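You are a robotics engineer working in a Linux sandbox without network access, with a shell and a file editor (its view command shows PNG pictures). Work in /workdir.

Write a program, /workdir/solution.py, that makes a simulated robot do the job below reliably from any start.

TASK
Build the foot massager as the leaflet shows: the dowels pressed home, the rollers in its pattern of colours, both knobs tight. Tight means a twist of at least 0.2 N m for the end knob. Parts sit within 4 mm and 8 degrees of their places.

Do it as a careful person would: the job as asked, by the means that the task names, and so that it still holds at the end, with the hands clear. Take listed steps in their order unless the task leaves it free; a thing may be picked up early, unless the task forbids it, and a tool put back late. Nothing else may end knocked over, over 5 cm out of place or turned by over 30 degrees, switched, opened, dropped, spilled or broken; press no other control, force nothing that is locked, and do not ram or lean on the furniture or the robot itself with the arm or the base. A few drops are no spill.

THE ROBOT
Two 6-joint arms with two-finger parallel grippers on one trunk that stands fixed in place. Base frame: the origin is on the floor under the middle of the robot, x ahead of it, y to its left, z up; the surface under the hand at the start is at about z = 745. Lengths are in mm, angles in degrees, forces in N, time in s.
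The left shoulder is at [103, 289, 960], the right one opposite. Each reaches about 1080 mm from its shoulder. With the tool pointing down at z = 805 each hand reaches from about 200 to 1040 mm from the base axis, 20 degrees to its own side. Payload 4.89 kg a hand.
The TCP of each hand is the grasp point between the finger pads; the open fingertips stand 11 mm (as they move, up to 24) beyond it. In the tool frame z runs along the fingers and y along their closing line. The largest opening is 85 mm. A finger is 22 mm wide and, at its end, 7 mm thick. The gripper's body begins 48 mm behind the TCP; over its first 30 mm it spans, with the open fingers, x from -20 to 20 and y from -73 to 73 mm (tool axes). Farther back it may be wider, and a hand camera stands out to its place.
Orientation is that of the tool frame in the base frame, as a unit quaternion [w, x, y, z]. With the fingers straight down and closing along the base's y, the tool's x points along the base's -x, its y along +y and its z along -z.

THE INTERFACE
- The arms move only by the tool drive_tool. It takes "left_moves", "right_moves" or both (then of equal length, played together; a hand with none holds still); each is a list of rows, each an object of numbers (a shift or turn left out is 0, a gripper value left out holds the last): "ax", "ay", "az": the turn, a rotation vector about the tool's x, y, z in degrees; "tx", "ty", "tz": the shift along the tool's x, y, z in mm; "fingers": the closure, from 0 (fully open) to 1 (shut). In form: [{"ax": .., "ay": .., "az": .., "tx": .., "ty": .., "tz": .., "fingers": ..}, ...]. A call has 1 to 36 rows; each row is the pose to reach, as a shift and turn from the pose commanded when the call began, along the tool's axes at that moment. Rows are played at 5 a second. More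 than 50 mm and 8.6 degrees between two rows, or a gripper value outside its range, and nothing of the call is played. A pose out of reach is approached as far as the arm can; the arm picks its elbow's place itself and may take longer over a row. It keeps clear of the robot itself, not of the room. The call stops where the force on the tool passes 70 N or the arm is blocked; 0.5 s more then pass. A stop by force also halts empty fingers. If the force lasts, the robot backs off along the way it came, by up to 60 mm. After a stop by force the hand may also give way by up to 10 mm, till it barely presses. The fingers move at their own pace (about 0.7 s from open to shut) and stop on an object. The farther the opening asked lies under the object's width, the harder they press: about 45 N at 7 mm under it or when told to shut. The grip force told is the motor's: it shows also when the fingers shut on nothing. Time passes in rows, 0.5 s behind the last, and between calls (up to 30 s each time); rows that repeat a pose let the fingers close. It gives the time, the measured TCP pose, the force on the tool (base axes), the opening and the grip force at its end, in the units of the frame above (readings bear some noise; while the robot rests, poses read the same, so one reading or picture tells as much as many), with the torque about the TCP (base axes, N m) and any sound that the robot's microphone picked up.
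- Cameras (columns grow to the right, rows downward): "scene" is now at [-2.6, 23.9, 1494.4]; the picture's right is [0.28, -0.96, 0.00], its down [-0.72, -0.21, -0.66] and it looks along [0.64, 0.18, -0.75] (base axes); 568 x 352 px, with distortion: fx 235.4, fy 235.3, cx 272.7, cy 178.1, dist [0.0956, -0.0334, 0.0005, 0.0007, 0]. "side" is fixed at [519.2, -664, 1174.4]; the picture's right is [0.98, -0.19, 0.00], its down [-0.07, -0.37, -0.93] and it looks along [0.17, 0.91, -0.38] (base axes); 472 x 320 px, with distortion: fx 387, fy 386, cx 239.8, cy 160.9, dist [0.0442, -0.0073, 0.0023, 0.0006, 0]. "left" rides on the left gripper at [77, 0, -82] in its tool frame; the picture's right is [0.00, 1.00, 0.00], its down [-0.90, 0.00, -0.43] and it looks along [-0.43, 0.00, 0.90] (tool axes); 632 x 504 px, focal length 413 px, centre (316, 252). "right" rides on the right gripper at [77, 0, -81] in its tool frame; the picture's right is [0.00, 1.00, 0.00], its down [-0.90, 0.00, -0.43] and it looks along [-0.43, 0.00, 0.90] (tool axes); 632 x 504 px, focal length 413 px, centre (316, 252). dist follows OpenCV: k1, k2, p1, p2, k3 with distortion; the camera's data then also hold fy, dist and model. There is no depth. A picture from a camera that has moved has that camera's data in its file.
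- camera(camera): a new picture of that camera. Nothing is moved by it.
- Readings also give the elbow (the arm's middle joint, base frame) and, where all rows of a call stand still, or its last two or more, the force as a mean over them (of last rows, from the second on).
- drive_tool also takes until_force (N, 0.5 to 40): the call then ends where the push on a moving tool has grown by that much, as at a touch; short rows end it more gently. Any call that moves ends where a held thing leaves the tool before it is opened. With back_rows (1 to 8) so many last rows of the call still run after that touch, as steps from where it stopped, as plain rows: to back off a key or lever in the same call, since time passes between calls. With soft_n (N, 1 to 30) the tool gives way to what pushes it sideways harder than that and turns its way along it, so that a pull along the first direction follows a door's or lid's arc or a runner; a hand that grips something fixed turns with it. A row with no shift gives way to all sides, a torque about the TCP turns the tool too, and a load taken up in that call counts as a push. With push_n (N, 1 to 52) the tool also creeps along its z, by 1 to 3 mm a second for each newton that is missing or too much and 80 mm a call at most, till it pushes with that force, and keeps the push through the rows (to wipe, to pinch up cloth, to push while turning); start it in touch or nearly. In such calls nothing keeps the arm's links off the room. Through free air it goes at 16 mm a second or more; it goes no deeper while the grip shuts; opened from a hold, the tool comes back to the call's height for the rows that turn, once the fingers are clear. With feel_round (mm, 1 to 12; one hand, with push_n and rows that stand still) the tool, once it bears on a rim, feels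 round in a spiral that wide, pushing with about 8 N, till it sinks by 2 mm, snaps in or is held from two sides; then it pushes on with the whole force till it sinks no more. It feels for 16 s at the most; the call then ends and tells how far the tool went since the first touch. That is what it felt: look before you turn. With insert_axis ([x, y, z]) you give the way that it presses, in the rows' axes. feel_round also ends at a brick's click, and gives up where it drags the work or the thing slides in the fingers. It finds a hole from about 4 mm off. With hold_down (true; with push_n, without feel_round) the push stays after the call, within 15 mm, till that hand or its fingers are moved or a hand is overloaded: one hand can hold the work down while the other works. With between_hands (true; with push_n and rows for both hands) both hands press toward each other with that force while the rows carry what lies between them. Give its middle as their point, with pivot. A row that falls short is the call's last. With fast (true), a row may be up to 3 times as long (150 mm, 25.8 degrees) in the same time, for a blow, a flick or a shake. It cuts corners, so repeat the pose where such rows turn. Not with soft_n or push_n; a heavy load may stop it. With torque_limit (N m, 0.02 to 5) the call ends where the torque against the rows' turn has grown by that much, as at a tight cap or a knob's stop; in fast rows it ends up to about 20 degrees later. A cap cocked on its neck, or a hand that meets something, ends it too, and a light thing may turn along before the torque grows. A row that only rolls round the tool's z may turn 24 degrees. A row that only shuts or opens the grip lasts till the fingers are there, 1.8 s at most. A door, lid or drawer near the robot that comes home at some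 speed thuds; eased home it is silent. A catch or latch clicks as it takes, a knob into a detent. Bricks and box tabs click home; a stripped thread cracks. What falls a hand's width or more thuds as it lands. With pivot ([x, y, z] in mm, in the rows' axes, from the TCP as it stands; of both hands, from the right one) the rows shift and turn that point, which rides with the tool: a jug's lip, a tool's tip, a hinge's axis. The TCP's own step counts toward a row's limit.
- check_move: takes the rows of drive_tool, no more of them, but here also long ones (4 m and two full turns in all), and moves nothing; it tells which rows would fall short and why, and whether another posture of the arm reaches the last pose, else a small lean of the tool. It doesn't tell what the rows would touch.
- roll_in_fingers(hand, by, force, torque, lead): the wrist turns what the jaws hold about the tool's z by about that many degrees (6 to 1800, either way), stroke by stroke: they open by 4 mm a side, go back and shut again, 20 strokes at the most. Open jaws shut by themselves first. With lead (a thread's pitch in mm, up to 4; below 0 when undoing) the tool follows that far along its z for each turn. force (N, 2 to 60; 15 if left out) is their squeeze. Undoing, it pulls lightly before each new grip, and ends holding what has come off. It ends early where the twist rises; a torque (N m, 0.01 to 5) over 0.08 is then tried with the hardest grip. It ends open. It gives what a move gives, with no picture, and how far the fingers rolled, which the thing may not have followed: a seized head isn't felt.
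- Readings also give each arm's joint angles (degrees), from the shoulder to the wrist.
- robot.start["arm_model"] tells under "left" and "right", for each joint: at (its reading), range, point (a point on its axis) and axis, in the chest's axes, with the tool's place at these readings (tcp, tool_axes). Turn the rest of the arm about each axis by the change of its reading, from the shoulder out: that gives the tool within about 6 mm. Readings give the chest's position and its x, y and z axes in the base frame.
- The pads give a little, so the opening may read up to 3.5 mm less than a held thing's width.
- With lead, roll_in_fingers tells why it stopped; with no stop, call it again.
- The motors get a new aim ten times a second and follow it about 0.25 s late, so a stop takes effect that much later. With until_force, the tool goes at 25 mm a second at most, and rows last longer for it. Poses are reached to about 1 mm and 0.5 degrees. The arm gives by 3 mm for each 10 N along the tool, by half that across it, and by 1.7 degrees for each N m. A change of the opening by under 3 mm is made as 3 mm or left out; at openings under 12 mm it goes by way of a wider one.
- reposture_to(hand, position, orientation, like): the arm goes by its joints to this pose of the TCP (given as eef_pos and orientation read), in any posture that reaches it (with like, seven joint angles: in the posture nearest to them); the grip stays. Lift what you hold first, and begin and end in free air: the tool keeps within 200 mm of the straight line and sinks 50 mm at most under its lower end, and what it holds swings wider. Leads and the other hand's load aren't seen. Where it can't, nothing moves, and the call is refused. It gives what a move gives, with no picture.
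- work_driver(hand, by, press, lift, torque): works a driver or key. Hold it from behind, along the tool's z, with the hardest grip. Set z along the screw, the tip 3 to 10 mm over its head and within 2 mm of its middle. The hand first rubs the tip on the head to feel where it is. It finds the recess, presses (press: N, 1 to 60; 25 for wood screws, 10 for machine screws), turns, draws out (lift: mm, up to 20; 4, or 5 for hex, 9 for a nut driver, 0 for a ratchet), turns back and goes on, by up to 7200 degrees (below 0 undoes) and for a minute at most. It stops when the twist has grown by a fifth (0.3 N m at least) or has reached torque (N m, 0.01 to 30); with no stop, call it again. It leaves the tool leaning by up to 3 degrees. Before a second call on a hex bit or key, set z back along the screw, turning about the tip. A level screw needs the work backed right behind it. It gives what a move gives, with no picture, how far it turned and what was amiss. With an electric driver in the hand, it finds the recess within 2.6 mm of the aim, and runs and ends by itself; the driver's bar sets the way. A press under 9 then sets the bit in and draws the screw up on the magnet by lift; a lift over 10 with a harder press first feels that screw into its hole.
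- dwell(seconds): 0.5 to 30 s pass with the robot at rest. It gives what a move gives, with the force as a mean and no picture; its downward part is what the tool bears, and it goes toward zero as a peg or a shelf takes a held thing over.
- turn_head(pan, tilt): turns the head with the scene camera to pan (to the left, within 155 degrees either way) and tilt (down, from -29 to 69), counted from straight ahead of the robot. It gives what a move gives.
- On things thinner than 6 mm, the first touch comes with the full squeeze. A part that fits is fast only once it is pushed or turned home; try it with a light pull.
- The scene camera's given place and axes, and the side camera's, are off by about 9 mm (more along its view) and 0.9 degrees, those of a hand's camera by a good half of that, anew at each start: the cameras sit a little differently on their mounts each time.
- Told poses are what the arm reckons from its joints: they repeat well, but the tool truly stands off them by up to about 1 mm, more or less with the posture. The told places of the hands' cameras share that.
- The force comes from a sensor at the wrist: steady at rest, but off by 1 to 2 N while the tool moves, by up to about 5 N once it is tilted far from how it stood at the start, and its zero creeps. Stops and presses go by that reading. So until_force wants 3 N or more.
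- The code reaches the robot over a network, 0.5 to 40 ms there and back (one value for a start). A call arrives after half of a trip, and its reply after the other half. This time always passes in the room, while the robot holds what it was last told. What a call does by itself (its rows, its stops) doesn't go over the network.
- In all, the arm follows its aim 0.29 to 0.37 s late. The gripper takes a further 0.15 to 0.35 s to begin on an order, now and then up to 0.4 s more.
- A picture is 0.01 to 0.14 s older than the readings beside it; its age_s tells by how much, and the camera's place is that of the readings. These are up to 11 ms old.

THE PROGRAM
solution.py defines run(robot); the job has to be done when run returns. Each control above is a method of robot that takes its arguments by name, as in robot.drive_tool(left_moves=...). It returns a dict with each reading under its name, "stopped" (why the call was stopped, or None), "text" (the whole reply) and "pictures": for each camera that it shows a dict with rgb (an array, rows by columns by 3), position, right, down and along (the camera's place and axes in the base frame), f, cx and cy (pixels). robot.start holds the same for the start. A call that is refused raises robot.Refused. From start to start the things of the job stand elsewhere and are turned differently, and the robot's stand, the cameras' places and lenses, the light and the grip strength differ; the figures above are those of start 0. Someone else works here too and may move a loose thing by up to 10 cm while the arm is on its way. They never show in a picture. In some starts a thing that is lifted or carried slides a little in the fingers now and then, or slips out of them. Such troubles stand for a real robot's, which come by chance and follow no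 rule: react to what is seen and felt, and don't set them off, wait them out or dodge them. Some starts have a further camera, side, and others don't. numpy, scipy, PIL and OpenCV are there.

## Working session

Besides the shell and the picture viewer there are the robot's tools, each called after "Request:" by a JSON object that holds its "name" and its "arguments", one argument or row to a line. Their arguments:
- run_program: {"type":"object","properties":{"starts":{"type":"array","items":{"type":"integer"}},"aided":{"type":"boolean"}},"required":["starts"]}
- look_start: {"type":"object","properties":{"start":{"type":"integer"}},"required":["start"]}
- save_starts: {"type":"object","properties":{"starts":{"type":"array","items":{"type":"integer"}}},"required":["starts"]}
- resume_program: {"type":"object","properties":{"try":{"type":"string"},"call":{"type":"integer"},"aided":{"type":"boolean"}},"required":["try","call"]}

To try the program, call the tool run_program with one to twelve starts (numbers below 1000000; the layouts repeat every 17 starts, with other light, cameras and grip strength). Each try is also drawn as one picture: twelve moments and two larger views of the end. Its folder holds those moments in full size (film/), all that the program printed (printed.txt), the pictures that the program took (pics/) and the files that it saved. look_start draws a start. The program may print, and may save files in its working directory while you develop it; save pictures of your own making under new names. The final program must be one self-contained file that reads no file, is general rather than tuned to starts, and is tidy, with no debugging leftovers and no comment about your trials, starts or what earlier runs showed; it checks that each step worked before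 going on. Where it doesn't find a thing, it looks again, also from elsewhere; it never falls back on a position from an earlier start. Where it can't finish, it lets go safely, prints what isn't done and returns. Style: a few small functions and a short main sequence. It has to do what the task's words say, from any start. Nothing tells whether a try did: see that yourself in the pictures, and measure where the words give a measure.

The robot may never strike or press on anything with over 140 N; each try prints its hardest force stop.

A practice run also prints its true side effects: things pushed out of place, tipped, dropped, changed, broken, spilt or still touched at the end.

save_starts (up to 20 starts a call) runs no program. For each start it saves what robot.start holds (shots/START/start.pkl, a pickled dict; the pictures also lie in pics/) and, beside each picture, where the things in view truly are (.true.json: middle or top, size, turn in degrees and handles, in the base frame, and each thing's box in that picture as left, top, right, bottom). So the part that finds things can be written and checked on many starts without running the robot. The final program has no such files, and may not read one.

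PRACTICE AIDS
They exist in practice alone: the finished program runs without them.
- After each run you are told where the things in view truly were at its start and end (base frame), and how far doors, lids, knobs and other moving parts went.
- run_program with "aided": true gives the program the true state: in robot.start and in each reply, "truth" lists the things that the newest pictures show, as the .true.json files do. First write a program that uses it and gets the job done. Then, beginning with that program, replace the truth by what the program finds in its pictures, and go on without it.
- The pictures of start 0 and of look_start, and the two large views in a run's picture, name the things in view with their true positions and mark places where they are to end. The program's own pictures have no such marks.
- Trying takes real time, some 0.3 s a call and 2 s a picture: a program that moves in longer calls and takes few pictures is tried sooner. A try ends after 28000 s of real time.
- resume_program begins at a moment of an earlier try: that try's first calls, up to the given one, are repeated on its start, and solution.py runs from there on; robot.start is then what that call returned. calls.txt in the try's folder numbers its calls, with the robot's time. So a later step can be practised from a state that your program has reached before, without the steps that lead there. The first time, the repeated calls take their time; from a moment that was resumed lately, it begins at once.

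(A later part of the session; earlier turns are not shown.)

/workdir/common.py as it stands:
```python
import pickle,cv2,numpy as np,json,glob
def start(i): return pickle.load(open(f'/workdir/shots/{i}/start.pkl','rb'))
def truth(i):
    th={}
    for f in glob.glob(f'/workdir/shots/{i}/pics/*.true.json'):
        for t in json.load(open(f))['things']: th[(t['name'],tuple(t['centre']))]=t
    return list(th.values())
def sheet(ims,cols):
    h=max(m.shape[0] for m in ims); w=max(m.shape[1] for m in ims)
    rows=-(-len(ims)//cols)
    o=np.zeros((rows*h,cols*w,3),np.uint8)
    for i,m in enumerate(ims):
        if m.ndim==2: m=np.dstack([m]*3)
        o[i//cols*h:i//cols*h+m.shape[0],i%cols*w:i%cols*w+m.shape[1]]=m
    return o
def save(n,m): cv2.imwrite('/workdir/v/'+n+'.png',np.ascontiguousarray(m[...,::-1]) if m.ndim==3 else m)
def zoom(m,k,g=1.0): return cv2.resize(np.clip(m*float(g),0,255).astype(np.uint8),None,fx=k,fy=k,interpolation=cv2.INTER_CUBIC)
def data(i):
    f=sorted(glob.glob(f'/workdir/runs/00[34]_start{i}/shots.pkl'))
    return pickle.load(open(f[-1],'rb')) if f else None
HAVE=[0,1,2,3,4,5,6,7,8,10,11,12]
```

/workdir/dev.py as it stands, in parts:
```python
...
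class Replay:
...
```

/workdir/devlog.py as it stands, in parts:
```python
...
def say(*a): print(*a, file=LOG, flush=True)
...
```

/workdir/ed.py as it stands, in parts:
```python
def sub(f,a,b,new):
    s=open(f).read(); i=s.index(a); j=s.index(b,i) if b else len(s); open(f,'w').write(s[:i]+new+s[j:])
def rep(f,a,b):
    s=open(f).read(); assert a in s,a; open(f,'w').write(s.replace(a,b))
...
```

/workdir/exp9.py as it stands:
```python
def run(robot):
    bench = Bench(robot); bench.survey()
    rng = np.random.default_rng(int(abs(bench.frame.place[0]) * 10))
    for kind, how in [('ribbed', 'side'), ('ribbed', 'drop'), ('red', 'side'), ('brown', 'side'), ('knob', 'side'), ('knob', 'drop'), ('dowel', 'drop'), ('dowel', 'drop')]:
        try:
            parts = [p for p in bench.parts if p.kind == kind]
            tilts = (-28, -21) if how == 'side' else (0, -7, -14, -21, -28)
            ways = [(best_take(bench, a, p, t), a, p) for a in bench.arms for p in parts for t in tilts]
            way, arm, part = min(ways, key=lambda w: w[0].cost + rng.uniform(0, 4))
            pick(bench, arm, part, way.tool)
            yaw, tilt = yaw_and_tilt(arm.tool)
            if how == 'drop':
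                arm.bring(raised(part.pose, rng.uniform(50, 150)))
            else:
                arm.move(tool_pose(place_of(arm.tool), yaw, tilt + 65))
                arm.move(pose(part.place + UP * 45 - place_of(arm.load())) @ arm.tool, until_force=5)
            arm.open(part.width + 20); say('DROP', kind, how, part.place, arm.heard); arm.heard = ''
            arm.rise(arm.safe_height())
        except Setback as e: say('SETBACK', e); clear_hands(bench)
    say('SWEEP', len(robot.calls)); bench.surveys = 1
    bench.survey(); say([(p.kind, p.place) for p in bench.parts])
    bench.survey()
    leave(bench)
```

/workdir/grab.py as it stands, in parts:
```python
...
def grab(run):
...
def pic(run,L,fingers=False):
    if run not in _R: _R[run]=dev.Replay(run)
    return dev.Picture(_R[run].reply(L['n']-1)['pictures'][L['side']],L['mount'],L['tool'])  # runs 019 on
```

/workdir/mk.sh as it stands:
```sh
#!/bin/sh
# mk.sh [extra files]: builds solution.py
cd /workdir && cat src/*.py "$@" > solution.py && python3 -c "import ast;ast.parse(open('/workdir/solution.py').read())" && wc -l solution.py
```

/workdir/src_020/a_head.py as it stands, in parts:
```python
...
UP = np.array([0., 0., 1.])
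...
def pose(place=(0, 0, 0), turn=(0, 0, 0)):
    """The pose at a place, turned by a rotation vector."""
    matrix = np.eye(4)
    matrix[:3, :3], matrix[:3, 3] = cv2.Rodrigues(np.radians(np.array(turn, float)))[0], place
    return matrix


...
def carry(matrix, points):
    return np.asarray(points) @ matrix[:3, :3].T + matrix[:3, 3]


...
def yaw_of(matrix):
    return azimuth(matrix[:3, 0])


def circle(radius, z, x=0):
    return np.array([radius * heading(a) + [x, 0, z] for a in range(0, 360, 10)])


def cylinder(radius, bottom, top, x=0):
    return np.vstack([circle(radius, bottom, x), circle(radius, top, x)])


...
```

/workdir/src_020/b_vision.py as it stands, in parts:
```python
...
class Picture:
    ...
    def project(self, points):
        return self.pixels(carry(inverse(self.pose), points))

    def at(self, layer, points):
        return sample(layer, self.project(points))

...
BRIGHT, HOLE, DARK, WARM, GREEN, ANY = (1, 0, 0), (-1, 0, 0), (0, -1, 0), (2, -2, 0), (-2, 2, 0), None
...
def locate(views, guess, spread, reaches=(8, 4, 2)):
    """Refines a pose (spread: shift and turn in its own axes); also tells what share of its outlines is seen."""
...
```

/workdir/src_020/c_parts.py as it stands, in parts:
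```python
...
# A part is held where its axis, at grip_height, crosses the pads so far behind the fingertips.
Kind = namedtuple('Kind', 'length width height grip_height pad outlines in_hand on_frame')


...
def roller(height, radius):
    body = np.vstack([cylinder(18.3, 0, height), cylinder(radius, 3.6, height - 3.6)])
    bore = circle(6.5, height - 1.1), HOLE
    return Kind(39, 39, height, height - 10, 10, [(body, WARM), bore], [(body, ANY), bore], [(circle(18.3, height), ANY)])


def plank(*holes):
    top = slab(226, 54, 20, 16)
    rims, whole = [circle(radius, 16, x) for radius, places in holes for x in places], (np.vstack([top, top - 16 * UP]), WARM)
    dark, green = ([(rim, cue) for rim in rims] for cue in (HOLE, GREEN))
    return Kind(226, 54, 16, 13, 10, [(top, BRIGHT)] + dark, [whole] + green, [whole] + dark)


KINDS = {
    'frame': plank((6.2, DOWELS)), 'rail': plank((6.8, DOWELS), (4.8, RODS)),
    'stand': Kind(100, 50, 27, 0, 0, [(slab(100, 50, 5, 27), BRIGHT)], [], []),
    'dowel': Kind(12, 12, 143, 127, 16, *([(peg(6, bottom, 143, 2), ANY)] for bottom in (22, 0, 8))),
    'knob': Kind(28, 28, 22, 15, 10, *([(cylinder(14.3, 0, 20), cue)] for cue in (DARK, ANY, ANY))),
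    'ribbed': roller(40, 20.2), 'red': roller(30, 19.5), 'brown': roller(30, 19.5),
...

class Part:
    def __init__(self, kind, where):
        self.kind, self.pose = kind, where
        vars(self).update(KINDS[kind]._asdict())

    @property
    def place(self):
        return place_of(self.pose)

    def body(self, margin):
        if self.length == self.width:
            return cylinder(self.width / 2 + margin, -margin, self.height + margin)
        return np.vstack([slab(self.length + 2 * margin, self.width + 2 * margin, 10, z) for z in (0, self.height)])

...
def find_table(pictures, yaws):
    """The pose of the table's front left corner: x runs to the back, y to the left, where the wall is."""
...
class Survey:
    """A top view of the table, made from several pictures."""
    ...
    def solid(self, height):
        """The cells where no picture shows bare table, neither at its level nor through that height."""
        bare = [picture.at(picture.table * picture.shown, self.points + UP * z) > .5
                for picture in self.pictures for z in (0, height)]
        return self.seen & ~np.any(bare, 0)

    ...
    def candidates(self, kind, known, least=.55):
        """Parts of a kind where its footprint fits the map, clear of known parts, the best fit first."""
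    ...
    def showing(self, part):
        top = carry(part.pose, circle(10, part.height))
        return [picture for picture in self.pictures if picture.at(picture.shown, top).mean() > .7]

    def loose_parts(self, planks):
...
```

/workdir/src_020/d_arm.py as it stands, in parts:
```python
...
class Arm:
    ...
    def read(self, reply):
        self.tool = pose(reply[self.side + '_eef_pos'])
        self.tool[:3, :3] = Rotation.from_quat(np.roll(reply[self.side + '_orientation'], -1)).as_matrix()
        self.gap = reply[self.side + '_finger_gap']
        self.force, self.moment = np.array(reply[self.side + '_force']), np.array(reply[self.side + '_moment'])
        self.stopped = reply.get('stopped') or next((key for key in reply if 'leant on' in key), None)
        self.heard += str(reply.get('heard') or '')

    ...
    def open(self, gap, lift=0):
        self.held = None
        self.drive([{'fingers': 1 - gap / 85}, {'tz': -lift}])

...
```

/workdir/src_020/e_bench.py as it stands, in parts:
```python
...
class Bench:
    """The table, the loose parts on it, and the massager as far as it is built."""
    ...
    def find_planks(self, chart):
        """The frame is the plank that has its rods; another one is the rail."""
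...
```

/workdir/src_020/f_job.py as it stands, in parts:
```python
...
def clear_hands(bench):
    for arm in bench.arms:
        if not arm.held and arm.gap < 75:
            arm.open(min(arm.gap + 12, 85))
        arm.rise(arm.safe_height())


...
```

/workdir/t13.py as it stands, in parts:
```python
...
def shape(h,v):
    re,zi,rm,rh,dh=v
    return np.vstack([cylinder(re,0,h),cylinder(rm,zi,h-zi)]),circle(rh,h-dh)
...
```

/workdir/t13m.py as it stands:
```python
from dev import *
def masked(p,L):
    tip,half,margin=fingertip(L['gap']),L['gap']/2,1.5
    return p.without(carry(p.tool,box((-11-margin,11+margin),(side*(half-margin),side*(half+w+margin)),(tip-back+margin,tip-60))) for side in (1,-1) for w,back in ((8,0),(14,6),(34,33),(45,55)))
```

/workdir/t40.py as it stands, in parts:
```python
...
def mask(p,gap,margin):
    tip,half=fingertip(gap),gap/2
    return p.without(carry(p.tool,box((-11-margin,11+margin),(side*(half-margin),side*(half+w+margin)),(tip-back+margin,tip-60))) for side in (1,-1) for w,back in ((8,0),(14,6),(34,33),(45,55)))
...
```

Request:
{"name": "run_program", "arguments": {
  "starts": [0,2,3,9],
  "aided": true
}}

```text
start 0: the program ran to its end; ended at 131 s after 64 calls; force stops 0; side effects: fm roller8 is still touched; picture: runs/021_start0/film.png
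truly, at the start (base frame, mm): massager frame middle [680.0, 165.0, 827.0], turned -90.0 degrees; ribbed roller middle [554.0, 96.0, 765.0], turned -57.0 degrees; ribbed roller middle [883.0, 184.0, 765.0], turned -158.0 degrees; ribbed roller middle [618.0, -5.0, 765.0], turned -3.0 degrees; brown studded roller middle [608.0, 498.0, 760.0], turned -134.0 degrees; red studded roller middle [513.0, 244.0, 760.0], turned 142.0 degrees; brown studded roller middle [592.0, -176.0, 760.0], turned 179.0 degrees; red studded roller middle [895.0, -115.0, 760.0], turned 80.0 degrees; red studded roller middle [588.0, 334.0, 760.0], turned 95.0 degrees; brown studded roller middle [639.0, -114.0, 760.0], turned 4.0 degrees; red studded roller middle [552.0, -93.0, 760.0], turned -72.0 degrees; brown studded roller middle [788.0, 448.0, 760.0], turned -118.0 degrees; ribbed roller middle [675.0, 421.0, 765.0], turned -11.0 degrees; ribbed roller middle [705.0, -34.0, 765.0], turned -117.0 degrees; ribbed roller middle [751.0, 176.0, 765.0], turned -105.0 degrees; side rail middle [815.0, 245.0, 753.0], turned -90.0 degrees
truly, at the end (base frame, mm): massager frame middle [680.0, 165.0, 827.0], turned -90.0 degrees; ribbed roller middle [554.0, 96.0, 765.0], turned -57.0 degrees; ribbed roller middle [883.0, 184.0, 765.0], turned -158.0 degrees; ribbed roller middle [618.0, -5.0, 765.0], turned -3.0 degrees; brown studded roller middle [608.0, 498.0, 760.0], turned -134.0 degrees; red studded roller middle [513.0, 244.0, 760.0], turned 142.0 degrees; brown studded roller middle [592.0, -176.0, 760.0], turned 179.0 degrees; red studded roller middle [895.0, -115.0, 760.0], turned 80.0 degrees; red studded roller middle [612.0, 333.0, 764.0], turned 70.0 degrees; brown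 studded roller middle [639.0, -114.0, 968.0], turned 4.0 degrees; red studded roller middle [552.0, -93.0, 760.0], turned -72.0 degrees; brown studded roller middle [788.0, 448.0, 760.0], turned -118.0 degrees; ribbed roller middle [675.0, 421.0, 765.0], turned -11.0 degrees; ribbed roller middle [714.0, -19.0, 765.0], turned -134.0 degrees; ribbed roller middle [737.0, 145.0, 765.0], turned -104.0 degrees; side rail middle [815.0, 245.0, 753.0], turned -90.0 degrees
CRASH

start 2: the program ran to its end; ended at 53 s after 34 calls; force stops 0; side effects: fm roller2 is still touched; picture: runs/021_start2/film.png
truly, at the start (base frame, mm): massager frame middle [781.0, 204.0, 827.0], turned -89.0 degrees; ribbed roller middle [659.0, 349.0, 765.0], turned 117.0 degrees; ribbed roller middle [715.0, 603.0, 765.0], turned -2.0 degrees; ribbed roller middle [843.0, -49.0, 765.0], turned -134.0 degrees; brown studded roller middle [714.0, 540.0, 760.0], turned 81.0 degrees; red studded roller middle [828.0, 435.0, 760.0], turned 114.0 degrees; brown studded roller middle [928.0, 125.0, 760.0], turned -41.0 degrees; red studded roller middle [709.0, 4.0, 760.0], turned 168.0 degrees; red studded roller middle [755.0, 414.0, 760.0], turned -148.0 degrees; brown studded roller middle [730.0, -142.0, 760.0], turned -152.0 degrees; red studded roller middle [673.0, 200.0, 760.0], turned 44.0 degrees; brown studded roller middle [632.0, 460.0, 760.0], turned -13.0 degrees; ribbed roller middle [829.0, 529.0, 765.0], turned 136.0 degrees; ribbed roller middle [674.0, 136.0, 765.0], turned -178.0 degrees; ribbed roller middle [638.0, 13.0, 765.0], turned 98.0 degrees; side rail middle [908.0, 282.0, 753.0], turned 59.0 degrees
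truly, at the end (base frame, mm): massager frame middle [781.0, 204.0, 827.0], turned -89.0 degrees; ribbed roller middle [659.0, 349.0, 765.0], turned 117.0 degrees; ribbed roller middle [715.0, 603.0, 765.0], turned -2.0 degrees; ribbed roller middle [843.0, -49.0, 962.0], turned -134.0 degrees; brown studded roller middle [714.0, 540.0, 760.0], turned 81.0 degrees; red studded roller middle [828.0, 435.0, 760.0], turned 114.0 degrees; brown studded roller middle [928.0, 125.0, 760.0], turned -41.0 degrees; red studded roller middle [709.0, 4.0, 760.0], turned 168.0 degrees; red studded roller middle [755.0, 414.0, 760.0], turned -148.0 degrees; brown studded roller middle [730.0, -142.0, 760.0], turned -152.0 degrees; red studded roller middle [673.0, 200.0, 760.0], turned 44.0 degrees; brown studded roller middle [632.0, 460.0, 760.0], turned -13.0 degrees; ribbed roller middle [829.0, 529.0, 765.0], turned 136.0 degrees; ribbed roller middle [674.0, 136.0, 765.0], turned -178.0 degrees; ribbed roller middle [638.0, 13.0, 765.0], turned 98.0 degrees; side rail middle [908.0, 282.0, 753.0], turned 59.0 degrees
CRASH

start 3: the program ran to its end; ended at 51 s after 34 calls; force stops 0; side effects: fm roller2 is still touched; picture: runs/021_start3/film.png
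truly, at the start (base frame, mm): massager frame middle [755.0, 146.0, 827.0], turned -93.0 degrees; ribbed roller middle [766.0, 306.0, 765.0], turned -163.0 degrees; ribbed roller middle [846.0, 282.0, 765.0], turned -105.0 degrees; ribbed roller middle [725.0, -32.0, 765.0], turned -123.0 degrees; brown studded roller middle [759.0, 399.0, 760.0], turned 57.0 degrees; red studded roller middle [628.0, -36.0, 760.0], turned 74.0 degrees; brown studded roller middle [938.0, -15.0, 760.0], turned -18.0 degrees; red studded roller middle [645.0, -124.0, 760.0], turned 105.0 degrees; red studded roller middle [985.0, 150.0, 760.0], turned -100.0 degrees; brown studded roller middle [789.0, -155.0, 760.0], turned 162.0 degrees; red studded roller middle [723.0, -129.0, 760.0], turned -152.0 degrees; brown studded roller middle [743.0, 522.0, 760.0], turned -55.0 degrees; ribbed roller middle [687.0, 314.0, 765.0], turned -45.0 degrees; ribbed roller middle [660.0, 242.0, 765.0], turned 114.0 degrees; ribbed roller middle [797.0, -6.0, 765.0], turned -180.0 degrees; side rail middle [915.0, 195.0, 753.0], turned -90.0 degrees
truly, at the end (base frame, mm): massager frame middle [755.0, 146.0, 827.0], turned -93.0 degrees; ribbed roller middle [766.0, 306.0, 765.0], turned -163.0 degrees; ribbed roller middle [846.0, 282.0, 765.0], turned -105.0 degrees; ribbed roller middle [725.0, -31.0, 964.0], turned -122.0 degrees; brown studded roller middle [759.0, 399.0, 760.0], turned 57.0 degrees; red studded roller middle [628.0, -36.0, 760.0], turned 74.0 degrees; brown studded roller middle [938.0, -15.0, 760.0], turned -18.0 degrees; red studded roller middle [645.0, -124.0, 760.0], turned 105.0 degrees; red studded roller middle [985.0, 150.0, 760.0], turned -100.0 degrees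; brown studded roller middle [789.0, -155.0, 760.0], turned 162.0 degrees; red studded roller middle [723.0, -129.0, 760.0], turned -152.0 degrees; brown studded roller middle [743.0, 522.0, 760.0], turned -55.0 degrees; ribbed roller middle [687.0, 314.0, 765.0], turned -45.0 degrees; ribbed roller middle [660.0, 242.0, 765.0], turned 114.0 degrees; ribbed roller middle [797.0, -6.0, 765.0], turned -180.0 degrees; side rail middle [915.0, 195.0, 753.0], turned -90.0 degrees
CRASH

start 9: the program ran to its end; ended at 122 s after 66 calls; force stops 0; side effects: none; picture: runs/021_start9/film.png
truly, at the start (base frame, mm): massager frame middle [619.0, 179.0, 827.0], turned -92.0 degrees; ribbed roller middle [663.0, 476.0, 765.0], turned -124.0 degrees; ribbed roller middle [575.0, 495.0, 765.0], turned 174.0 degrees; ribbed roller middle [621.0, -167.0, 765.0], turned 1.0 degrees; brown studded roller middle [533.0, 387.0, 760.0], turned 101.0 degrees; red studded roller middle [463.0, 182.0, 760.0], turned -150.0 degrees; brown studded roller middle [643.0, -16.0, 760.0], turned -114.0 degrees; red studded roller middle [518.0, -131.0, 760.0], turned 14.0 degrees; red studded roller middle [727.0, 412.0, 760.0], turned -11.0 degrees; brown studded roller middle [670.0, -95.0, 760.0], turned 110.0 degrees; red studded roller middle [493.0, -23.0, 760.0], turned 88.0 degrees; brown studded roller middle [628.0, 355.0, 760.0], turned 32.0 degrees; ribbed roller middle [537.0, 141.0, 765.0], turned 113.0 degrees; ribbed roller middle [730.0, -224.0, 765.0], turned 136.0 degrees; ribbed roller middle [513.0, 55.0, 765.0], turned 57.0 degrees; side rail middle [775.0, 207.0, 753.0], turned 74.0 degrees
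truly, at the end (base frame, mm): massager frame middle [619.0, 179.0, 827.0], turned -92.0 degrees; ribbed roller middle [663.0, 476.0, 765.0], turned -124.0 degrees; ribbed roller middle [575.0, 495.0, 765.0], turned 174.0 degrees; ribbed roller middle [621.0, -167.0, 765.0], turned 1.0 degrees; brown studded roller middle [533.0, 387.0, 760.0], turned 101.0 degrees; red studded roller middle [463.0, 182.0, 760.0], turned -150.0 degrees; brown studded roller middle [691.0, -32.0, 760.0], turned -121.0 degrees; red studded roller middle [555.0, -172.0, 764.0], turned 139.0 degrees; red studded roller middle [727.0, 412.0, 760.0], turned -11.0 degrees; brown studded roller middle [670.0, -95.0, 760.0], turned 110.0 degrees; red studded roller middle [493.0, -23.0, 760.0], turned 88.0 degrees; brown studded roller middle [628.0, 355.0, 760.0], turned 32.0 degrees; ribbed roller middle [545.0, 96.0, 764.0], turned -89.0 degrees; ribbed roller middle [730.0, -224.0, 765.0], turned 136.0 degrees; ribbed roller middle [483.0, 36.0, 765.0], turned 46.0 degrees; side rail middle [775.0, 207.0, 753.0], turned 74.0 degrees
CRASH
```

```bash
cd /workdir && for s in 0 2 9; do tail -9 runs/021_start$s/log.txt | cut -c1-400; done
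```

```text
  File "solution.py", line 1156, in call
    o = getattr(s.r, name)(**kw); rec = dict(o); s.t = o.get('t', s.t)
           ~~~~~~~~~~~~^^
Refused: row 9 steps farther than a row can; nothing moved

  File "solution.py", line 1156, in call
    o = getattr(s.r, name)(**kw); rec = dict(o); s.t = o.get('t', s.t)
           ~~~~~~~~~~~~^^
Refused: row 9 steps farther than a row can; nothing moved

    self.move(self.within_reach(raised(self.tool, height - self.tool[2, 3])))
    ~~~~~~~~~^^^^^^^^^^^^^^^^^^^^^^^^^^^^^^^^^^^^^^^^^^^^^^^^^^^^^^^^^^^^^^^^
  File "solution.py", line 545, in move
    self.check_hold()
    ~~~~~~~~~~~~~~~^^
  File "solution.py", line 580, in check_hold
    raise Setback(f'a {kind} part slipped out of the fingers')
<run_path>.Setback: a red part slipped out of the fingers
```

```bash
cd /workdir && python3 - <<'E'
s=open('exp9.py').read()
s=s.replace("(-28, -21) if how","(28, 21) if how").replace("tilt + 65","tilt - 62").replace("except Setback as e: say('SETBACK', e); clear_hands(bench)","except (Setback, robot.Refused) as e:\n            say('SETBACK', e)\n            for a in bench.arms: a.held = None\n            clear_hands(bench)")
open('exp9.py','w').write(s)
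E
./mk.sh exp9.py devlog.py
```

```text
1173 solution.py
```

Request:
{"name": "run_program", "arguments": {
  "starts": [0,2,3,9],
  "aided": true
}}

```text
start 0: the program ran to its end; ended at 305 s after 162 calls; force stops 0; side effects: fm roller0 on the floor; picture: runs/022_start0/film.png
truly, at the start (base frame, mm): massager frame middle [680.0, 165.0, 827.0], turned -90.0 degrees; ribbed roller middle [554.0, 96.0, 765.0], turned -57.0 degrees; ribbed roller middle [883.0, 184.0, 765.0], turned -158.0 degrees; ribbed roller middle [618.0, -5.0, 765.0], turned -3.0 degrees; brown studded roller middle [608.0, 498.0, 760.0], turned -134.0 degrees; red studded roller middle [513.0, 244.0, 760.0], turned 142.0 degrees; brown studded roller middle [592.0, -176.0, 760.0], turned 179.0 degrees; red studded roller middle [895.0, -115.0, 760.0], turned 80.0 degrees; red studded roller middle [588.0, 334.0, 760.0], turned 95.0 degrees; brown studded roller middle [639.0, -114.0, 760.0], turned 4.0 degrees; red studded roller middle [552.0, -93.0, 760.0], turned -72.0 degrees; brown studded roller middle [788.0, 448.0, 760.0], turned -118.0 degrees; ribbed roller middle [675.0, 421.0, 765.0], turned -11.0 degrees; ribbed roller middle [705.0, -34.0, 765.0], turned -117.0 degrees; ribbed roller middle [751.0, 176.0, 765.0], turned -105.0 degrees; side rail middle [815.0, 245.0, 753.0], turned -90.0 degrees
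truly, at the end (base frame, mm):

start 2: the program ran to its end; ended at 330 s after 169 calls; force stops 0; side effects: none; picture: runs/022_start2/film.png
truly, at the start (base frame, mm): massager frame middle [781.0, 204.0, 827.0], turned -89.0 degrees; ribbed roller middle [659.0, 349.0, 765.0], turned 117.0 degrees; ribbed roller middle [715.0, 603.0, 765.0], turned -2.0 degrees; ribbed roller middle [843.0, -49.0, 765.0], turned -134.0 degrees; brown studded roller middle [714.0, 540.0, 760.0], turned 81.0 degrees; red studded roller middle [828.0, 435.0, 760.0], turned 114.0 degrees; brown studded roller middle [928.0, 125.0, 760.0], turned -41.0 degrees; red studded roller middle [709.0, 4.0, 760.0], turned 168.0 degrees; red studded roller middle [755.0, 414.0, 760.0], turned -148.0 degrees; brown studded roller middle [730.0, -142.0, 760.0], turned -152.0 degrees; red studded roller middle [673.0, 200.0, 760.0], turned 44.0 degrees; brown studded roller middle [632.0, 460.0, 760.0], turned -13.0 degrees; ribbed roller middle [829.0, 529.0, 765.0], turned 136.0 degrees; ribbed roller middle [674.0, 136.0, 765.0], turned -178.0 degrees; ribbed roller middle [638.0, 13.0, 765.0], turned 98.0 degrees; side rail middle [908.0, 282.0, 753.0], turned 59.0 degrees
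truly, at the end (base frame, mm): massager frame middle [781.0, 204.0, 827.0], turned -89.0 degrees; ribbed roller middle [659.0, 349.0, 765.0], turned 117.0 degrees; ribbed roller middle [715.0, 603.0, 765.0], turned -2.0 degrees; ribbed roller middle [843.0, -49.0, 765.0], turned -134.0 degrees; brown studded roller middle [714.0, 540.0, 760.0], turned 81.0 degrees; red studded roller middle [828.0, 435.0, 760.0], turned 114.0 degrees; brown studded roller middle [928.0, 125.0, 760.0], turned -41.0 degrees; red studded roller middle [688.0, -14.0, 764.0], turned 122.0 degrees; red studded roller middle [755.0, 414.0, 760.0], turned -148.0 degrees; brown studded roller middle [730.0, -142.0, 760.0], turned -152.0 degrees; red studded roller middle [674.0, 201.0, 760.0], turned 43.0 degrees; brown studded roller middle [604.0, 457.0, 764.0], turned -76.0 degrees; ribbed roller middle [829.0, 529.0, 765.0], turned 136.0 degrees; ribbed roller middle [651.0, 167.0, 764.0], turned -115.0 degrees; ribbed roller middle [640.0, 103.0, 765.0], turned -112.0 degrees; side rail middle [908.0, 282.0, 753.0], turned 59.0 degrees

start 3: the program ran to its end; ended at 328 s after 166 calls; force stops 0; side effects: fm knob0 on the floor; picture: runs/022_start3/film.png
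truly, at the start (base frame, mm): massager frame middle [755.0, 146.0, 827.0], turned -93.0 degrees; ribbed roller middle [766.0, 306.0, 765.0], turned -163.0 degrees; ribbed roller middle [846.0, 282.0, 765.0], turned -105.0 degrees; ribbed roller middle [725.0, -32.0, 765.0], turned -123.0 degrees; brown studded roller middle [759.0, 399.0, 760.0], turned 57.0 degrees; red studded roller middle [628.0, -36.0, 760.0], turned 74.0 degrees; brown studded roller middle [938.0, -15.0, 760.0], turned -18.0 degrees; red studded roller middle [645.0, -124.0, 760.0], turned 105.0 degrees; red studded roller middle [985.0, 150.0, 760.0], turned -100.0 degrees; brown studded roller middle [789.0, -155.0, 760.0], turned 162.0 degrees; red studded roller middle [723.0, -129.0, 760.0], turned -152.0 degrees; brown studded roller middle [743.0, 522.0, 760.0], turned -55.0 degrees; ribbed roller middle [687.0, 314.0, 765.0], turned -45.0 degrees; ribbed roller middle [660.0, 242.0, 765.0], turned 114.0 degrees; ribbed roller middle [797.0, -6.0, 765.0], turned -180.0 degrees; side rail middle [915.0, 195.0, 753.0], turned -90.0 degrees
truly, at the end (base frame, mm): massager frame middle [755.0, 146.0, 827.0], turned -93.0 degrees; ribbed roller middle [766.0, 306.0, 765.0], turned -163.0 degrees; ribbed roller middle [831.0, 333.0, 764.0], turned 149.0 degrees; ribbed roller middle [725.0, -32.0, 765.0], turned -123.0 degrees; brown studded roller middle [689.0, 413.0, 760.0], turned 60.0 degrees; red studded roller middle [628.0, -36.0, 760.0], turned 74.0 degrees; brown studded roller middle [938.0, -15.0, 760.0], turned -18.0 degrees; red studded roller middle [645.0, -124.0, 760.0], turned 105.0 degrees; red studded roller middle [985.0, 150.0, 760.0], turned -100.0 degrees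; brown studded roller middle [789.0, -155.0, 760.0], turned 162.0 degrees; red studded roller middle [726.0, -224.0, 764.0], turned -73.0 degrees; brown studded roller middle [743.0, 522.0, 760.0], turned -55.0 degrees; ribbed roller middle [687.0, 314.0, 765.0], turned -45.0 degrees; ribbed roller middle [611.0, 260.0, 764.0], turned -59.0 degrees; ribbed roller middle [797.0, -6.0, 765.0], turned -180.0 degrees; side rail middle [915.0, 195.0, 753.0], turned -90.0 degrees

start 9: the program ran to its end; ended at 321 s after 171 calls; force stops 0; side effects: none; picture: runs/022_start9/film.png
truly, at the start (base frame, mm): massager frame middle [619.0, 179.0, 827.0], turned -92.0 degrees; ribbed roller middle [663.0, 476.0, 765.0], turned -124.0 degrees; ribbed roller middle [575.0, 495.0, 765.0], turned 174.0 degrees; ribbed roller middle [621.0, -167.0, 765.0], turned 1.0 degrees; brown studded roller middle [533.0, 387.0, 760.0], turned 101.0 degrees; red studded roller middle [463.0, 182.0, 760.0], turned -150.0 degrees; brown studded roller middle [643.0, -16.0, 760.0], turned -114.0 degrees; red studded roller middle [518.0, -131.0, 760.0], turned 14.0 degrees; red studded roller middle [727.0, 412.0, 760.0], turned -11.0 degrees; brown studded roller middle [670.0, -95.0, 760.0], turned 110.0 degrees; red studded roller middle [493.0, -23.0, 760.0], turned 88.0 degrees; brown studded roller middle [628.0, 355.0, 760.0], turned 32.0 degrees; ribbed roller middle [537.0, 141.0, 765.0], turned 113.0 degrees; ribbed roller middle [730.0, -224.0, 765.0], turned 136.0 degrees; ribbed roller middle [513.0, 55.0, 765.0], turned 57.0 degrees; side rail middle [775.0, 207.0, 753.0], turned 74.0 degrees
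truly, at the end (base frame, mm): massager frame middle [619.0, 179.0, 827.0], turned -92.0 degrees; ribbed roller middle [663.0, 476.0, 765.0], turned -124.0 degrees; ribbed roller middle [575.0, 495.0, 765.0], turned 174.0 degrees; ribbed roller middle [604.0, -207.0, 764.0], turned -24.0 degrees; brown studded roller middle [533.0, 387.0, 760.0], turned 101.0 degrees; red studded roller middle [463.0, 182.0, 760.0], turned -150.0 degrees; brown studded roller middle [590.0, -52.0, 764.0], turned 53.0 degrees; red studded roller middle [518.0, -131.0, 760.0], turned 14.0 degrees; red studded roller middle [727.0, 412.0, 760.0], turned -11.0 degrees; brown studded roller middle [670.0, -95.0, 760.0], turned 110.0 degrees; red studded roller middle [452.0, -42.0, 764.0], turned 57.0 degrees; brown studded roller middle [628.0, 355.0, 760.0], turned 32.0 degrees; ribbed roller middle [537.0, 141.0, 765.0], turned 113.0 degrees; ribbed roller middle [730.0, -224.0, 765.0], turned 136.0 degrees; ribbed roller middle [489.0, 70.0, 764.0], turned 56.0 degrees; side rail middle [775.0, 207.0, 753.0], turned 74.0 degrees
```

```bash
cd /workdir && for s in 0 2 3 9; do grep -E "DROP|SETBACK|SWEEP|array\(\[.*'|Error" runs/022_start$s/log.txt | grep -v planks | cut -c1-100 | tr '\n' ';'; echo; done
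cat > t49.py <<'E'
from grab import *
import dev
from dev import *
dev.say=lambda *a:None
def sweeps(run):
    Ls=grab(run); n0=int([l for l in open(f'runs/{run}/log.txt') if l.startswith('SWEEP')][0].split()[1])
    Ls=[L for L in Ls if L['n']>n0 and L['fn']=='view']
    from t40 import mask
    P=[mask(pic(run,L),L['gap'],1.5) for L in Ls]
    r=Replay(run); b=Bench(r); b.table=find_table(P,yaw_of(b.table)+np.arange(-2,2.1,.5))
    for a in b.arms: a.mount=[L['mount'] for L in Ls if L['side']==a.side][0]; a.mount_error=1.5
    b.strangers=np.zeros((0,4)); h=len(P)//2
    return b,[P[:h],P[h:]],Ls
def ortho(chart,z=6):
    acc=np.zeros(chart.points.shape); w=np.zeros(chart.points.shape[:2])+1e-9; pts=chart.points+UP*z
    for p in chart.pictures:
        k=p.at(p.shown,pts)*(1/(np.linalg.norm(pts[...,:2]-p.pose[:2,3],axis=-1)+60))**8*1e16
        acc+=p.at(p.rgb,pts)*k[...,None]; w+=k
    return (acc/w[...,None])[::-1,::-1]
if __name__=='__main__':
    ims=[]
    for run in sys.argv[1:]:
        b,S,_=sweeps(run); c=Survey(S[0],b.table,b.middle)
        ims.append(zoom(ortho(c),1.4,1.3)); ims.append(zoom(c.solid(9)[::-1,::-1]*255,1.4))
    save('a',sheet(ims,2))
E
python3 t49.py 022_start0 022_start2 022_start3 022_start9; cat t40.py | head -20
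```

```text
DROP ribbed side [618.4  -4.9 745. ] ;DROP ribbed drop [554.29  95.52 745.  ] thud, thud;SETBACK the fingers missed a red part;DROP brown side [788.2  447.95 745.  ] ;DROP knob side [567.04 166.52 745.  ] ;DROP knob drop [510.03 455.33 745.  ] ;DROP dowel drop [812.29 -74.98 749.  ] ;DROP dowel drop [810.65 -21.23 749.  ] thud;SWEEP 108;[('rail', array([814.45, 245.61, 745.  ])), ('stand', array([811.01, -47.52, 745.  ])), ('dowel', ar;
DROP ribbed side [673.68 136.67 745.  ] ;DROP ribbed drop [638.39  14.2  745.  ] thud;DROP red side [709.09   4.93 745.  ] ;DROP brown side [631.07 461.26 745.  ] ;DROP knob side [686.08 265.88 745.  ] ;DROP knob drop [776.64  13.63 745.  ] thud;DROP dowel drop [956.64 -57.58 749.  ] ;DROP dowel drop [958.18  -5.09 749.  ] ;SWEEP 113;[('rail', array([907.25, 283.24, 745.  ])), ('stand', array([959.29, -31.52, 745.  ])), ('dowel', ar;
DROP ribbed side [660.12 241.71 745.  ] ;DROP ribbed drop [846.33 282.22 745.  ] thud;DROP red side [ 722.92 -129.2   745.  ] ;DROP brown side [757.98 399.68 745.  ] ;DROP knob side [614.34 323.5  745.  ] thud, thud, thud;DROP knob drop [848.47 197.97 745.  ] thud;DROP dowel drop [ 929.62 -177.41  749.  ] thud;DROP dowel drop [ 924.   -124.01  749.  ] ;SWEEP 112;[('rail', array([914.84, 194.45, 745.  ])), ('stand', array([ 926.22, -151.27,  745.  ])), ('dowel',;
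DROP ribbed side [513.51  54.88 745.  ] ;DROP ribbed drop [ 621.36 -167.67  745.  ] thud;DROP red side [492.79 -23.13 745.  ] ;DROP brown side [643.57 -16.06 745.  ] ;SETBACK the right arm did not get where it should: None;DROP knob drop [733.07  13.92 745.  ] thud;DROP dowel drop [ 768.66 -126.14  749.  ] thud;DROP dowel drop [761.51 -73.   749.  ] ;SWEEP 116;[('rail', array([774.62, 207.69, 745.  ])), ('stand', array([764.89, -99.73, 745.  ])), ('dowel', ar;
# recalibrates old runs with the current code and measures the bias against the truth
from dev import *
from grab import grab
from t13m import masked
import dev,os
def mask(p,gap,margin):
    tip,half=fingertip(gap),gap/2
    return p.without(carry(p.tool,box((-11-margin,11+margin),(side*(half-margin),side*(half+w+margin)),(tip-back+margin,tip-60))) for side in (1,-1) for w,back in ((8,0),(14,6),(34,33),(45,55)))
class Old:
    def __init__(s,run):
        s.run=run; s.r=Replay(run); s.Ls=grab(run); s.b=Bench(s.r); s.arms={a.side:a for a in s.b.arms}; s.V={}
        for a in s.b.arms:
            P=s.V[a.side]=[s.pic(L,8) for L in s.Ls if L['side']==a.side and L['n']<28]
            a.mount=calibrate(P,a.mount,s.b.table,s.b.middle)
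    def pic(s,L,margin=1.5):
        return mask(Picture(s.r.reply(L['n']-1)['pictures'][L['side']],s.arms[L['side']].mount,L['tool']),L['gap'],margin)
def near(L,p):
    t=min(L['truth'],key=lambda t:np.linalg.norm(np.array(t['centre'])-p)); return np.array(t['centre']),t['name']
def bias(o):
    R={}
```

View /workdir/v/a.png

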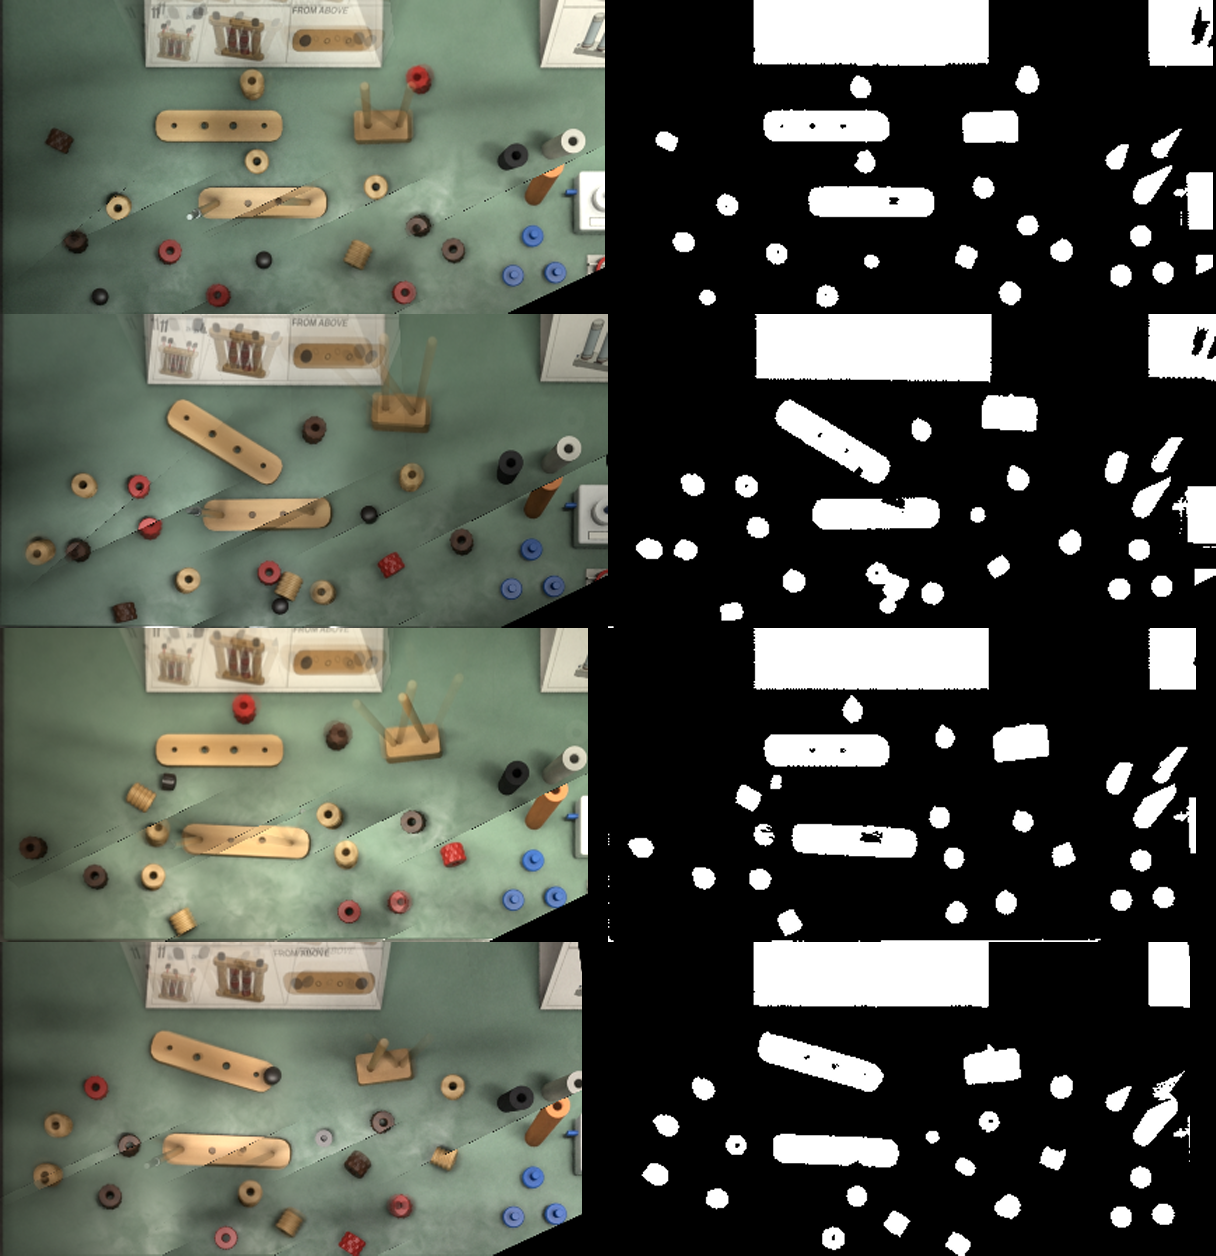

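```bash
cd /workdir && cat > t50.py <<'E'
from t49 import *
def crops(P,pt,n=6,s=36,k=3):
    out=[]
    for p in P:
        u=p.project(np.array([pt]))[0]
        if s<u[0]<632-s and s<u[1]<504-s and p.at(p.shown,np.array([pt]))[0,0]>.9:
            x,y=u.astype(int); out.append(zoom(p.data['rgb'][y-s:y+s,x-s:x+s],k,1.6))
    return (out+[np.zeros((2*s*k,2*s*k,3),'u1')]*n)[:n]
if __name__=='__main__':
    b,S,_=sweeps('022_start3'); P=S[0]+S[1]
    ims=crops(P,(858,282,759))+crops(P,(831,333,764))+crops(P,(726,-224,764))
    save('a',sheet(ims,6))
    c=Survey(S[0],b.table,b.middle); b.find_planks(c)
    for q in c.candidates('knob',[b.frame]+b.parts):
        if np.linalg.norm(q.place[:2]-[850,290])<80: print(q.place)
E
python3 t50.py
```

```text
[860. 285. 745.]
[827.5 327.5 745. ]
```

View /workdir/v/a.png

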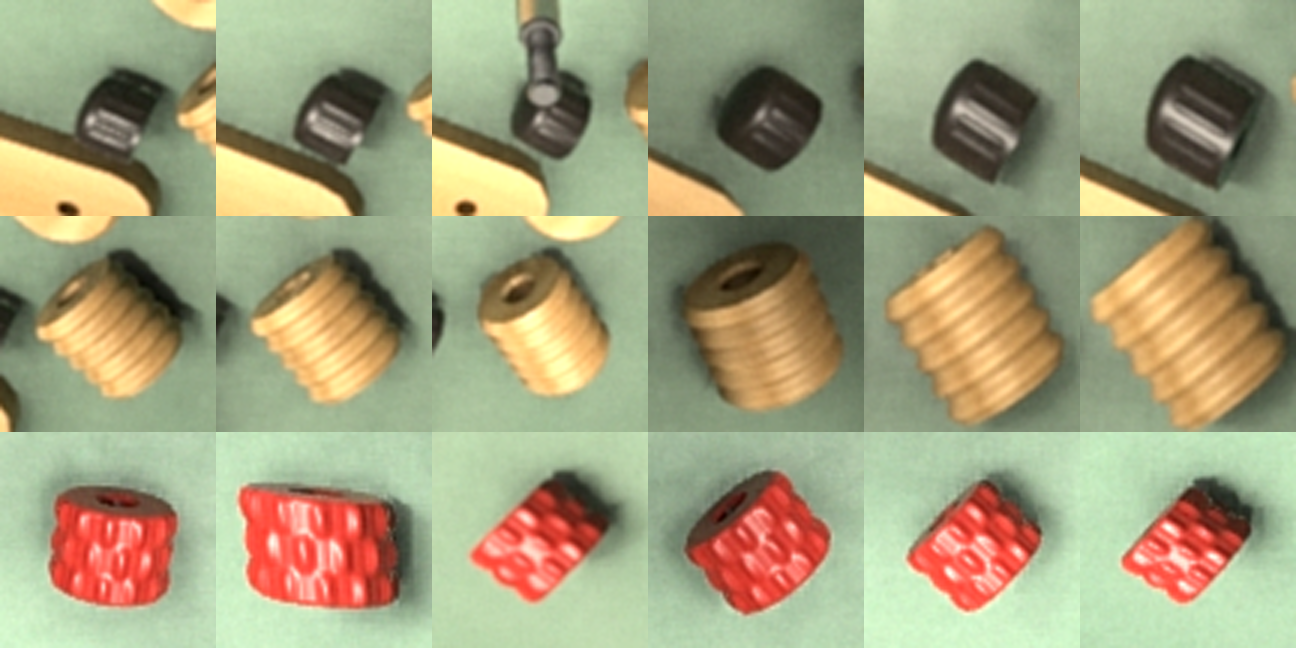

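```bash
cd /workdir && cat ed.py && cat > e1.py <<'E'
from ed import *
rep(C,"""Kind = namedtuple('Kind', 'length width height grip_height pad outlines in_hand on_frame')
""","""# It can be held alike at every turn by its symmetry.
Kind = namedtuple('Kind', 'length width height grip_height pad symmetry outlines in_hand on_frame')
""")
rep(C,"Kind(39, 39, height, height - 10, 10, [","Kind(39, 39, height, height - 10, 10, 15, [")
rep(C,"Kind(226, 54, 16, 13, 10, [","Kind(226, 54, 16, 13, 10, 180, [")
rep(C,"Kind(100, 50, 27, 0, 0, [","Kind(100, 50, 27, 0, 0, 180, [")
rep(C,"Kind(12, 12, 143, 127, 16, *(","Kind(12, 12, 143, 127, 16, 15, *(")
rep(C,"Kind(28, 28, 22, 15, 10, *([(cylinder(14.3, 0, 20), cue)] for","Kind(28, 28, 22, 15, 10, 15, *([(KNOB, cue)] for")
rep(C,"KINDS = {","KNOB = np.vstack([cylinder(14.3, 0, 17), circle(12.5, 20), circle(6, 22)])\nKINDS = {")
sub(C,"class Part:","    @property",'''def laid(kind):
    """How a round part lies on its side, with its top along x."""
    return pose((-KINDS[kind].height / 2, 0, KINDS[kind].width / 2), (0, 90, 0))


def on_its_side(kind):
    upright = KINDS[kind]
    outlines = [(carry(laid(kind), body), cue) for body, cue in upright.outlines[:1]]
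    return Kind(upright.height, upright.width, upright.width, upright.width / 2, 7, 360 if kind == 'knob' else 180, *[outlines] * 3)


class Part:
    def __init__(self, kind, where, fallen=False):
        self.kind, self.pose, self.fallen = kind, where, fallen
        vars(self).update((on_its_side(kind) if fallen else KINDS[kind])._asdict())
        self.oblong = self.length != self.width

''')
E
python3 e1.py; sed -n 25,62p src/c_parts.py
```

```text
def sub(f,a,b,new):
    s=open(f).read(); i=s.index(a); j=s.index(b,i) if b else len(s); open(f,'w').write(s[:i]+new+s[j:])
def rep(f,a,b):
    s=open(f).read(); assert a in s,a; open(f,'w').write(s.replace(a,b))
A,B,C,D,E,F=['/workdir/src/'+n+'.py' for n in 'a_head b_vision c_parts d_arm e_bench f_job'.split()]
KNOB = np.vstack([cylinder(14.3, 0, 17), circle(12.5, 20), circle(6, 22)])
KINDS = {
    'frame': plank((6.2, DOWELS)), 'rail': plank((6.8, DOWELS), (4.8, RODS)),
    'stand': Kind(100, 50, 27, 0, 0, 180, [(slab(100, 50, 5, 27), BRIGHT)], [], []),
    'dowel': Kind(12, 12, 143, 127, 16, 15, *([(peg(6, bottom, 143, 2), ANY)] for bottom in (22, 0, 8))),
    'knob': Kind(28, 28, 22, 15, 10, 15, *([(KNOB, cue)] for cue in (DARK, ANY, ANY))),
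    'ribbed': roller(40, 20.2), 'red': roller(30, 19.5), 'brown': roller(30, 19.5),
}
CELL = 2.5


def laid(kind):
    """How a round part lies on its side, with its top along x."""
    return pose((-KINDS[kind].height / 2, 0, KINDS[kind].width / 2), (0, 90, 0))


def on_its_side(kind):
    upright = KINDS[kind]
    outlines = [(carry(laid(kind), body), cue) for body, cue in upright.outlines[:1]]
    return Kind(upright.height, upright.width, upright.width, upright.width / 2, 7, 360 if kind == 'knob' else 180, *[outlines] * 3)


class Part:
    def __init__(self, kind, where, fallen=False):
        self.kind, self.pose, self.fallen = kind, where, fallen
        vars(self).update((on_its_side(kind) if fallen else KINDS[kind])._asdict())
        self.oblong = self.length != self.width

    @property
    def place(self):
        return place_of(self.pose)

    def body(self, margin):
        if self.length == self.width:
            return cylinder(self.width / 2 + margin, -margin, self.height + margin)
        return np.vstack([slab(self.length + 2 * margin, self.width + 2 * margin, 10, z) for z in (0, self.height)])

    def spine(self):
```

```bash
cd /workdir && cat > t51.py <<'E'
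from t49 import *
b,S,_=sweeps('022_start3'); 
def model(z1,r2,z2,h): return np.vstack([cylinder(14.3,0,z1),circle(r2,z2),circle(5,h)])
M={'old':cylinder(14.3,0,20),'a':model(17,12.5,20,22),'b':model(18,13,20,22),'c':model(17,12,19,21),'d':model(19,12.5,21,23),'e':model(16,12.5,19,21.5),'f':model(18,12.5,20.5,23)}
for P in S:
  c=Survey(P,b.table,b.middle); g=Part('knob',pose((859,284,745))); V=c.showing(g)
  for k,m in M.items():
    o=[]
    for yaw in range(0,360,45):
        T,sh=locate([(p,[(carry(laid('knob'),m),DARK)]) for p in V],g.pose@pose(turn=UP*yaw),(5,5,0,0,0,15),(8,4,2,2)); o.append(f'{yaw_of(T):.0f}:{sh:.2f}')
    print(k,len(V),' '.join(o),'up %.2f'%locate([(p,[(m,DARK)]) for p in V],g.pose,(5,5,0,0,0,0))[1])
for run in ('022_start0','022_start2'):
    b,S,_=sweeps(run); c=Survey(S[0],b.table,b.middle); b.find_planks(c)
    for q in c.loose_parts([b.frame]+b.parts):
        if q.kind=='knob':
            V=c.showing(q); print(run,q.place,len(V),{k:(round(locate([(p,[(m,DARK)]) for p in V],q.pose,(5,5,0,0,0,0))[1],2),round(locate([(p,[(m*[1,1,-1]+[0,0,m[:,2].max()],DARK)]) for p in V],q.pose,(5,5,0,0,0,0))[1],2)) for k,m in M.items()})
E
python3 t51.py 2>&1 | sed 's/np.float64//g'
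```

```text
old 9 9:0.53 51:0.44 83:0.74 144:0.44 -171:0.53 -132:0.44 -97:0.75 -36:0.43 up 0.65
a 9 10:0.56 54:0.50 83:0.68 142:0.42 -175:0.56 -134:0.49 -97:0.81 -39:0.43 up 0.58
b 9 10:0.55 53:0.51 83:0.68 142:0.43 -172:0.55 -132:0.49 -97:0.78 -37:0.44 up 0.63
c 9 11:0.54 54:0.44 83:0.61 140:0.39 -169:0.52 -127:0.48 -95:0.67 -42:0.40 up 0.57
d 9 9:0.54 53:0.50 85:0.68 141:0.43 -173:0.54 -130:0.49 -97:0.86 -36:0.46 up 0.63
e 9 8:0.54 49:0.49 84:0.59 140:0.39 -175:0.53 -130:0.49 -94:0.69 -40:0.43 up 0.54
f 9 9:0.57 53:0.49 84:0.68 141:0.44 -174:0.57 -133:0.52 -97:0.86 -36:0.47 up 0.63
old 8 -0:0.55 41:0.45 83:0.67 145:0.44 180:0.55 -139:0.42 -97:0.67 -34:0.43 up 0.62
a 8 6:0.52 44:0.46 84:0.54 146:0.39 -179:0.50 -141:0.46 -97:0.65 -34:0.44 up 0.56
b 8 6:0.51 44:0.47 83:0.58 145:0.41 -180:0.52 -139:0.47 -97:0.66 -38:0.42 up 0.59
c 8 -0:0.57 47:0.41 83:0.54 145:0.38 -180:0.53 -140:0.44 -97:0.54 -32:0.42 up 0.55
d 8 7:0.49 41:0.45 83:0.61 145:0.44 -179:0.53 -140:0.46 -97:0.76 -35:0.45 up 0.60
e 8 -1:0.59 47:0.44 84:0.52 141:0.39 -179:0.52 -142:0.43 -98:0.61 -33:0.44 up 0.52
f 8 1:0.54 44:0.44 84:0.60 145:0.41 180:0.50 -139:0.48 -97:0.72 -34:0.46 up 0.59
022_start0 [510.04 457.36 745.  ] 4 {'old': ((1.0), (1.0)), 'a': ((0.98), (0.83)), 'b': ((1.0), (0.84)), 'c': ((0.96), (0.88)), 'd': ((1.0), (0.77)), 'e': ((0.93), (0.87)), 'f': ((1.0), (0.74))}
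022_start0 [575.36 165.15 745.  ] 5 {'old': ((0.88), (0.88)), 'a': ((0.82), (0.7)), 'b': ((0.87), (0.72)), 'c': ((0.81), (0.77)), 'd': ((0.87), (0.67)), 'e': ((0.77), (0.71)), 'f': ((0.87), (0.64))}
022_start2 [781.89  23.08 745.  ] 6 {'old': ((0.89), (0.89)), 'a': ((0.91), (0.67)), 'b': ((0.92), (0.7)), 'c': ((0.9), (0.74)), 'd': ((0.9), (0.63)), 'e': ((0.79), (0.69)), 'f': ((0.92), (0.59))}
022_start2 [618.83 180.66 745.  ] 4 {'old': ((0.76), (0.76)), 'a': ((0.8), (0.62)), 'b': ((0.78), (0.59)), 'c': ((0.79), (0.62)), 'd': ((0.75), (0.6)), 'e': ((0.8), (0.64)), 'f': ((0.79), (0.59))}
```

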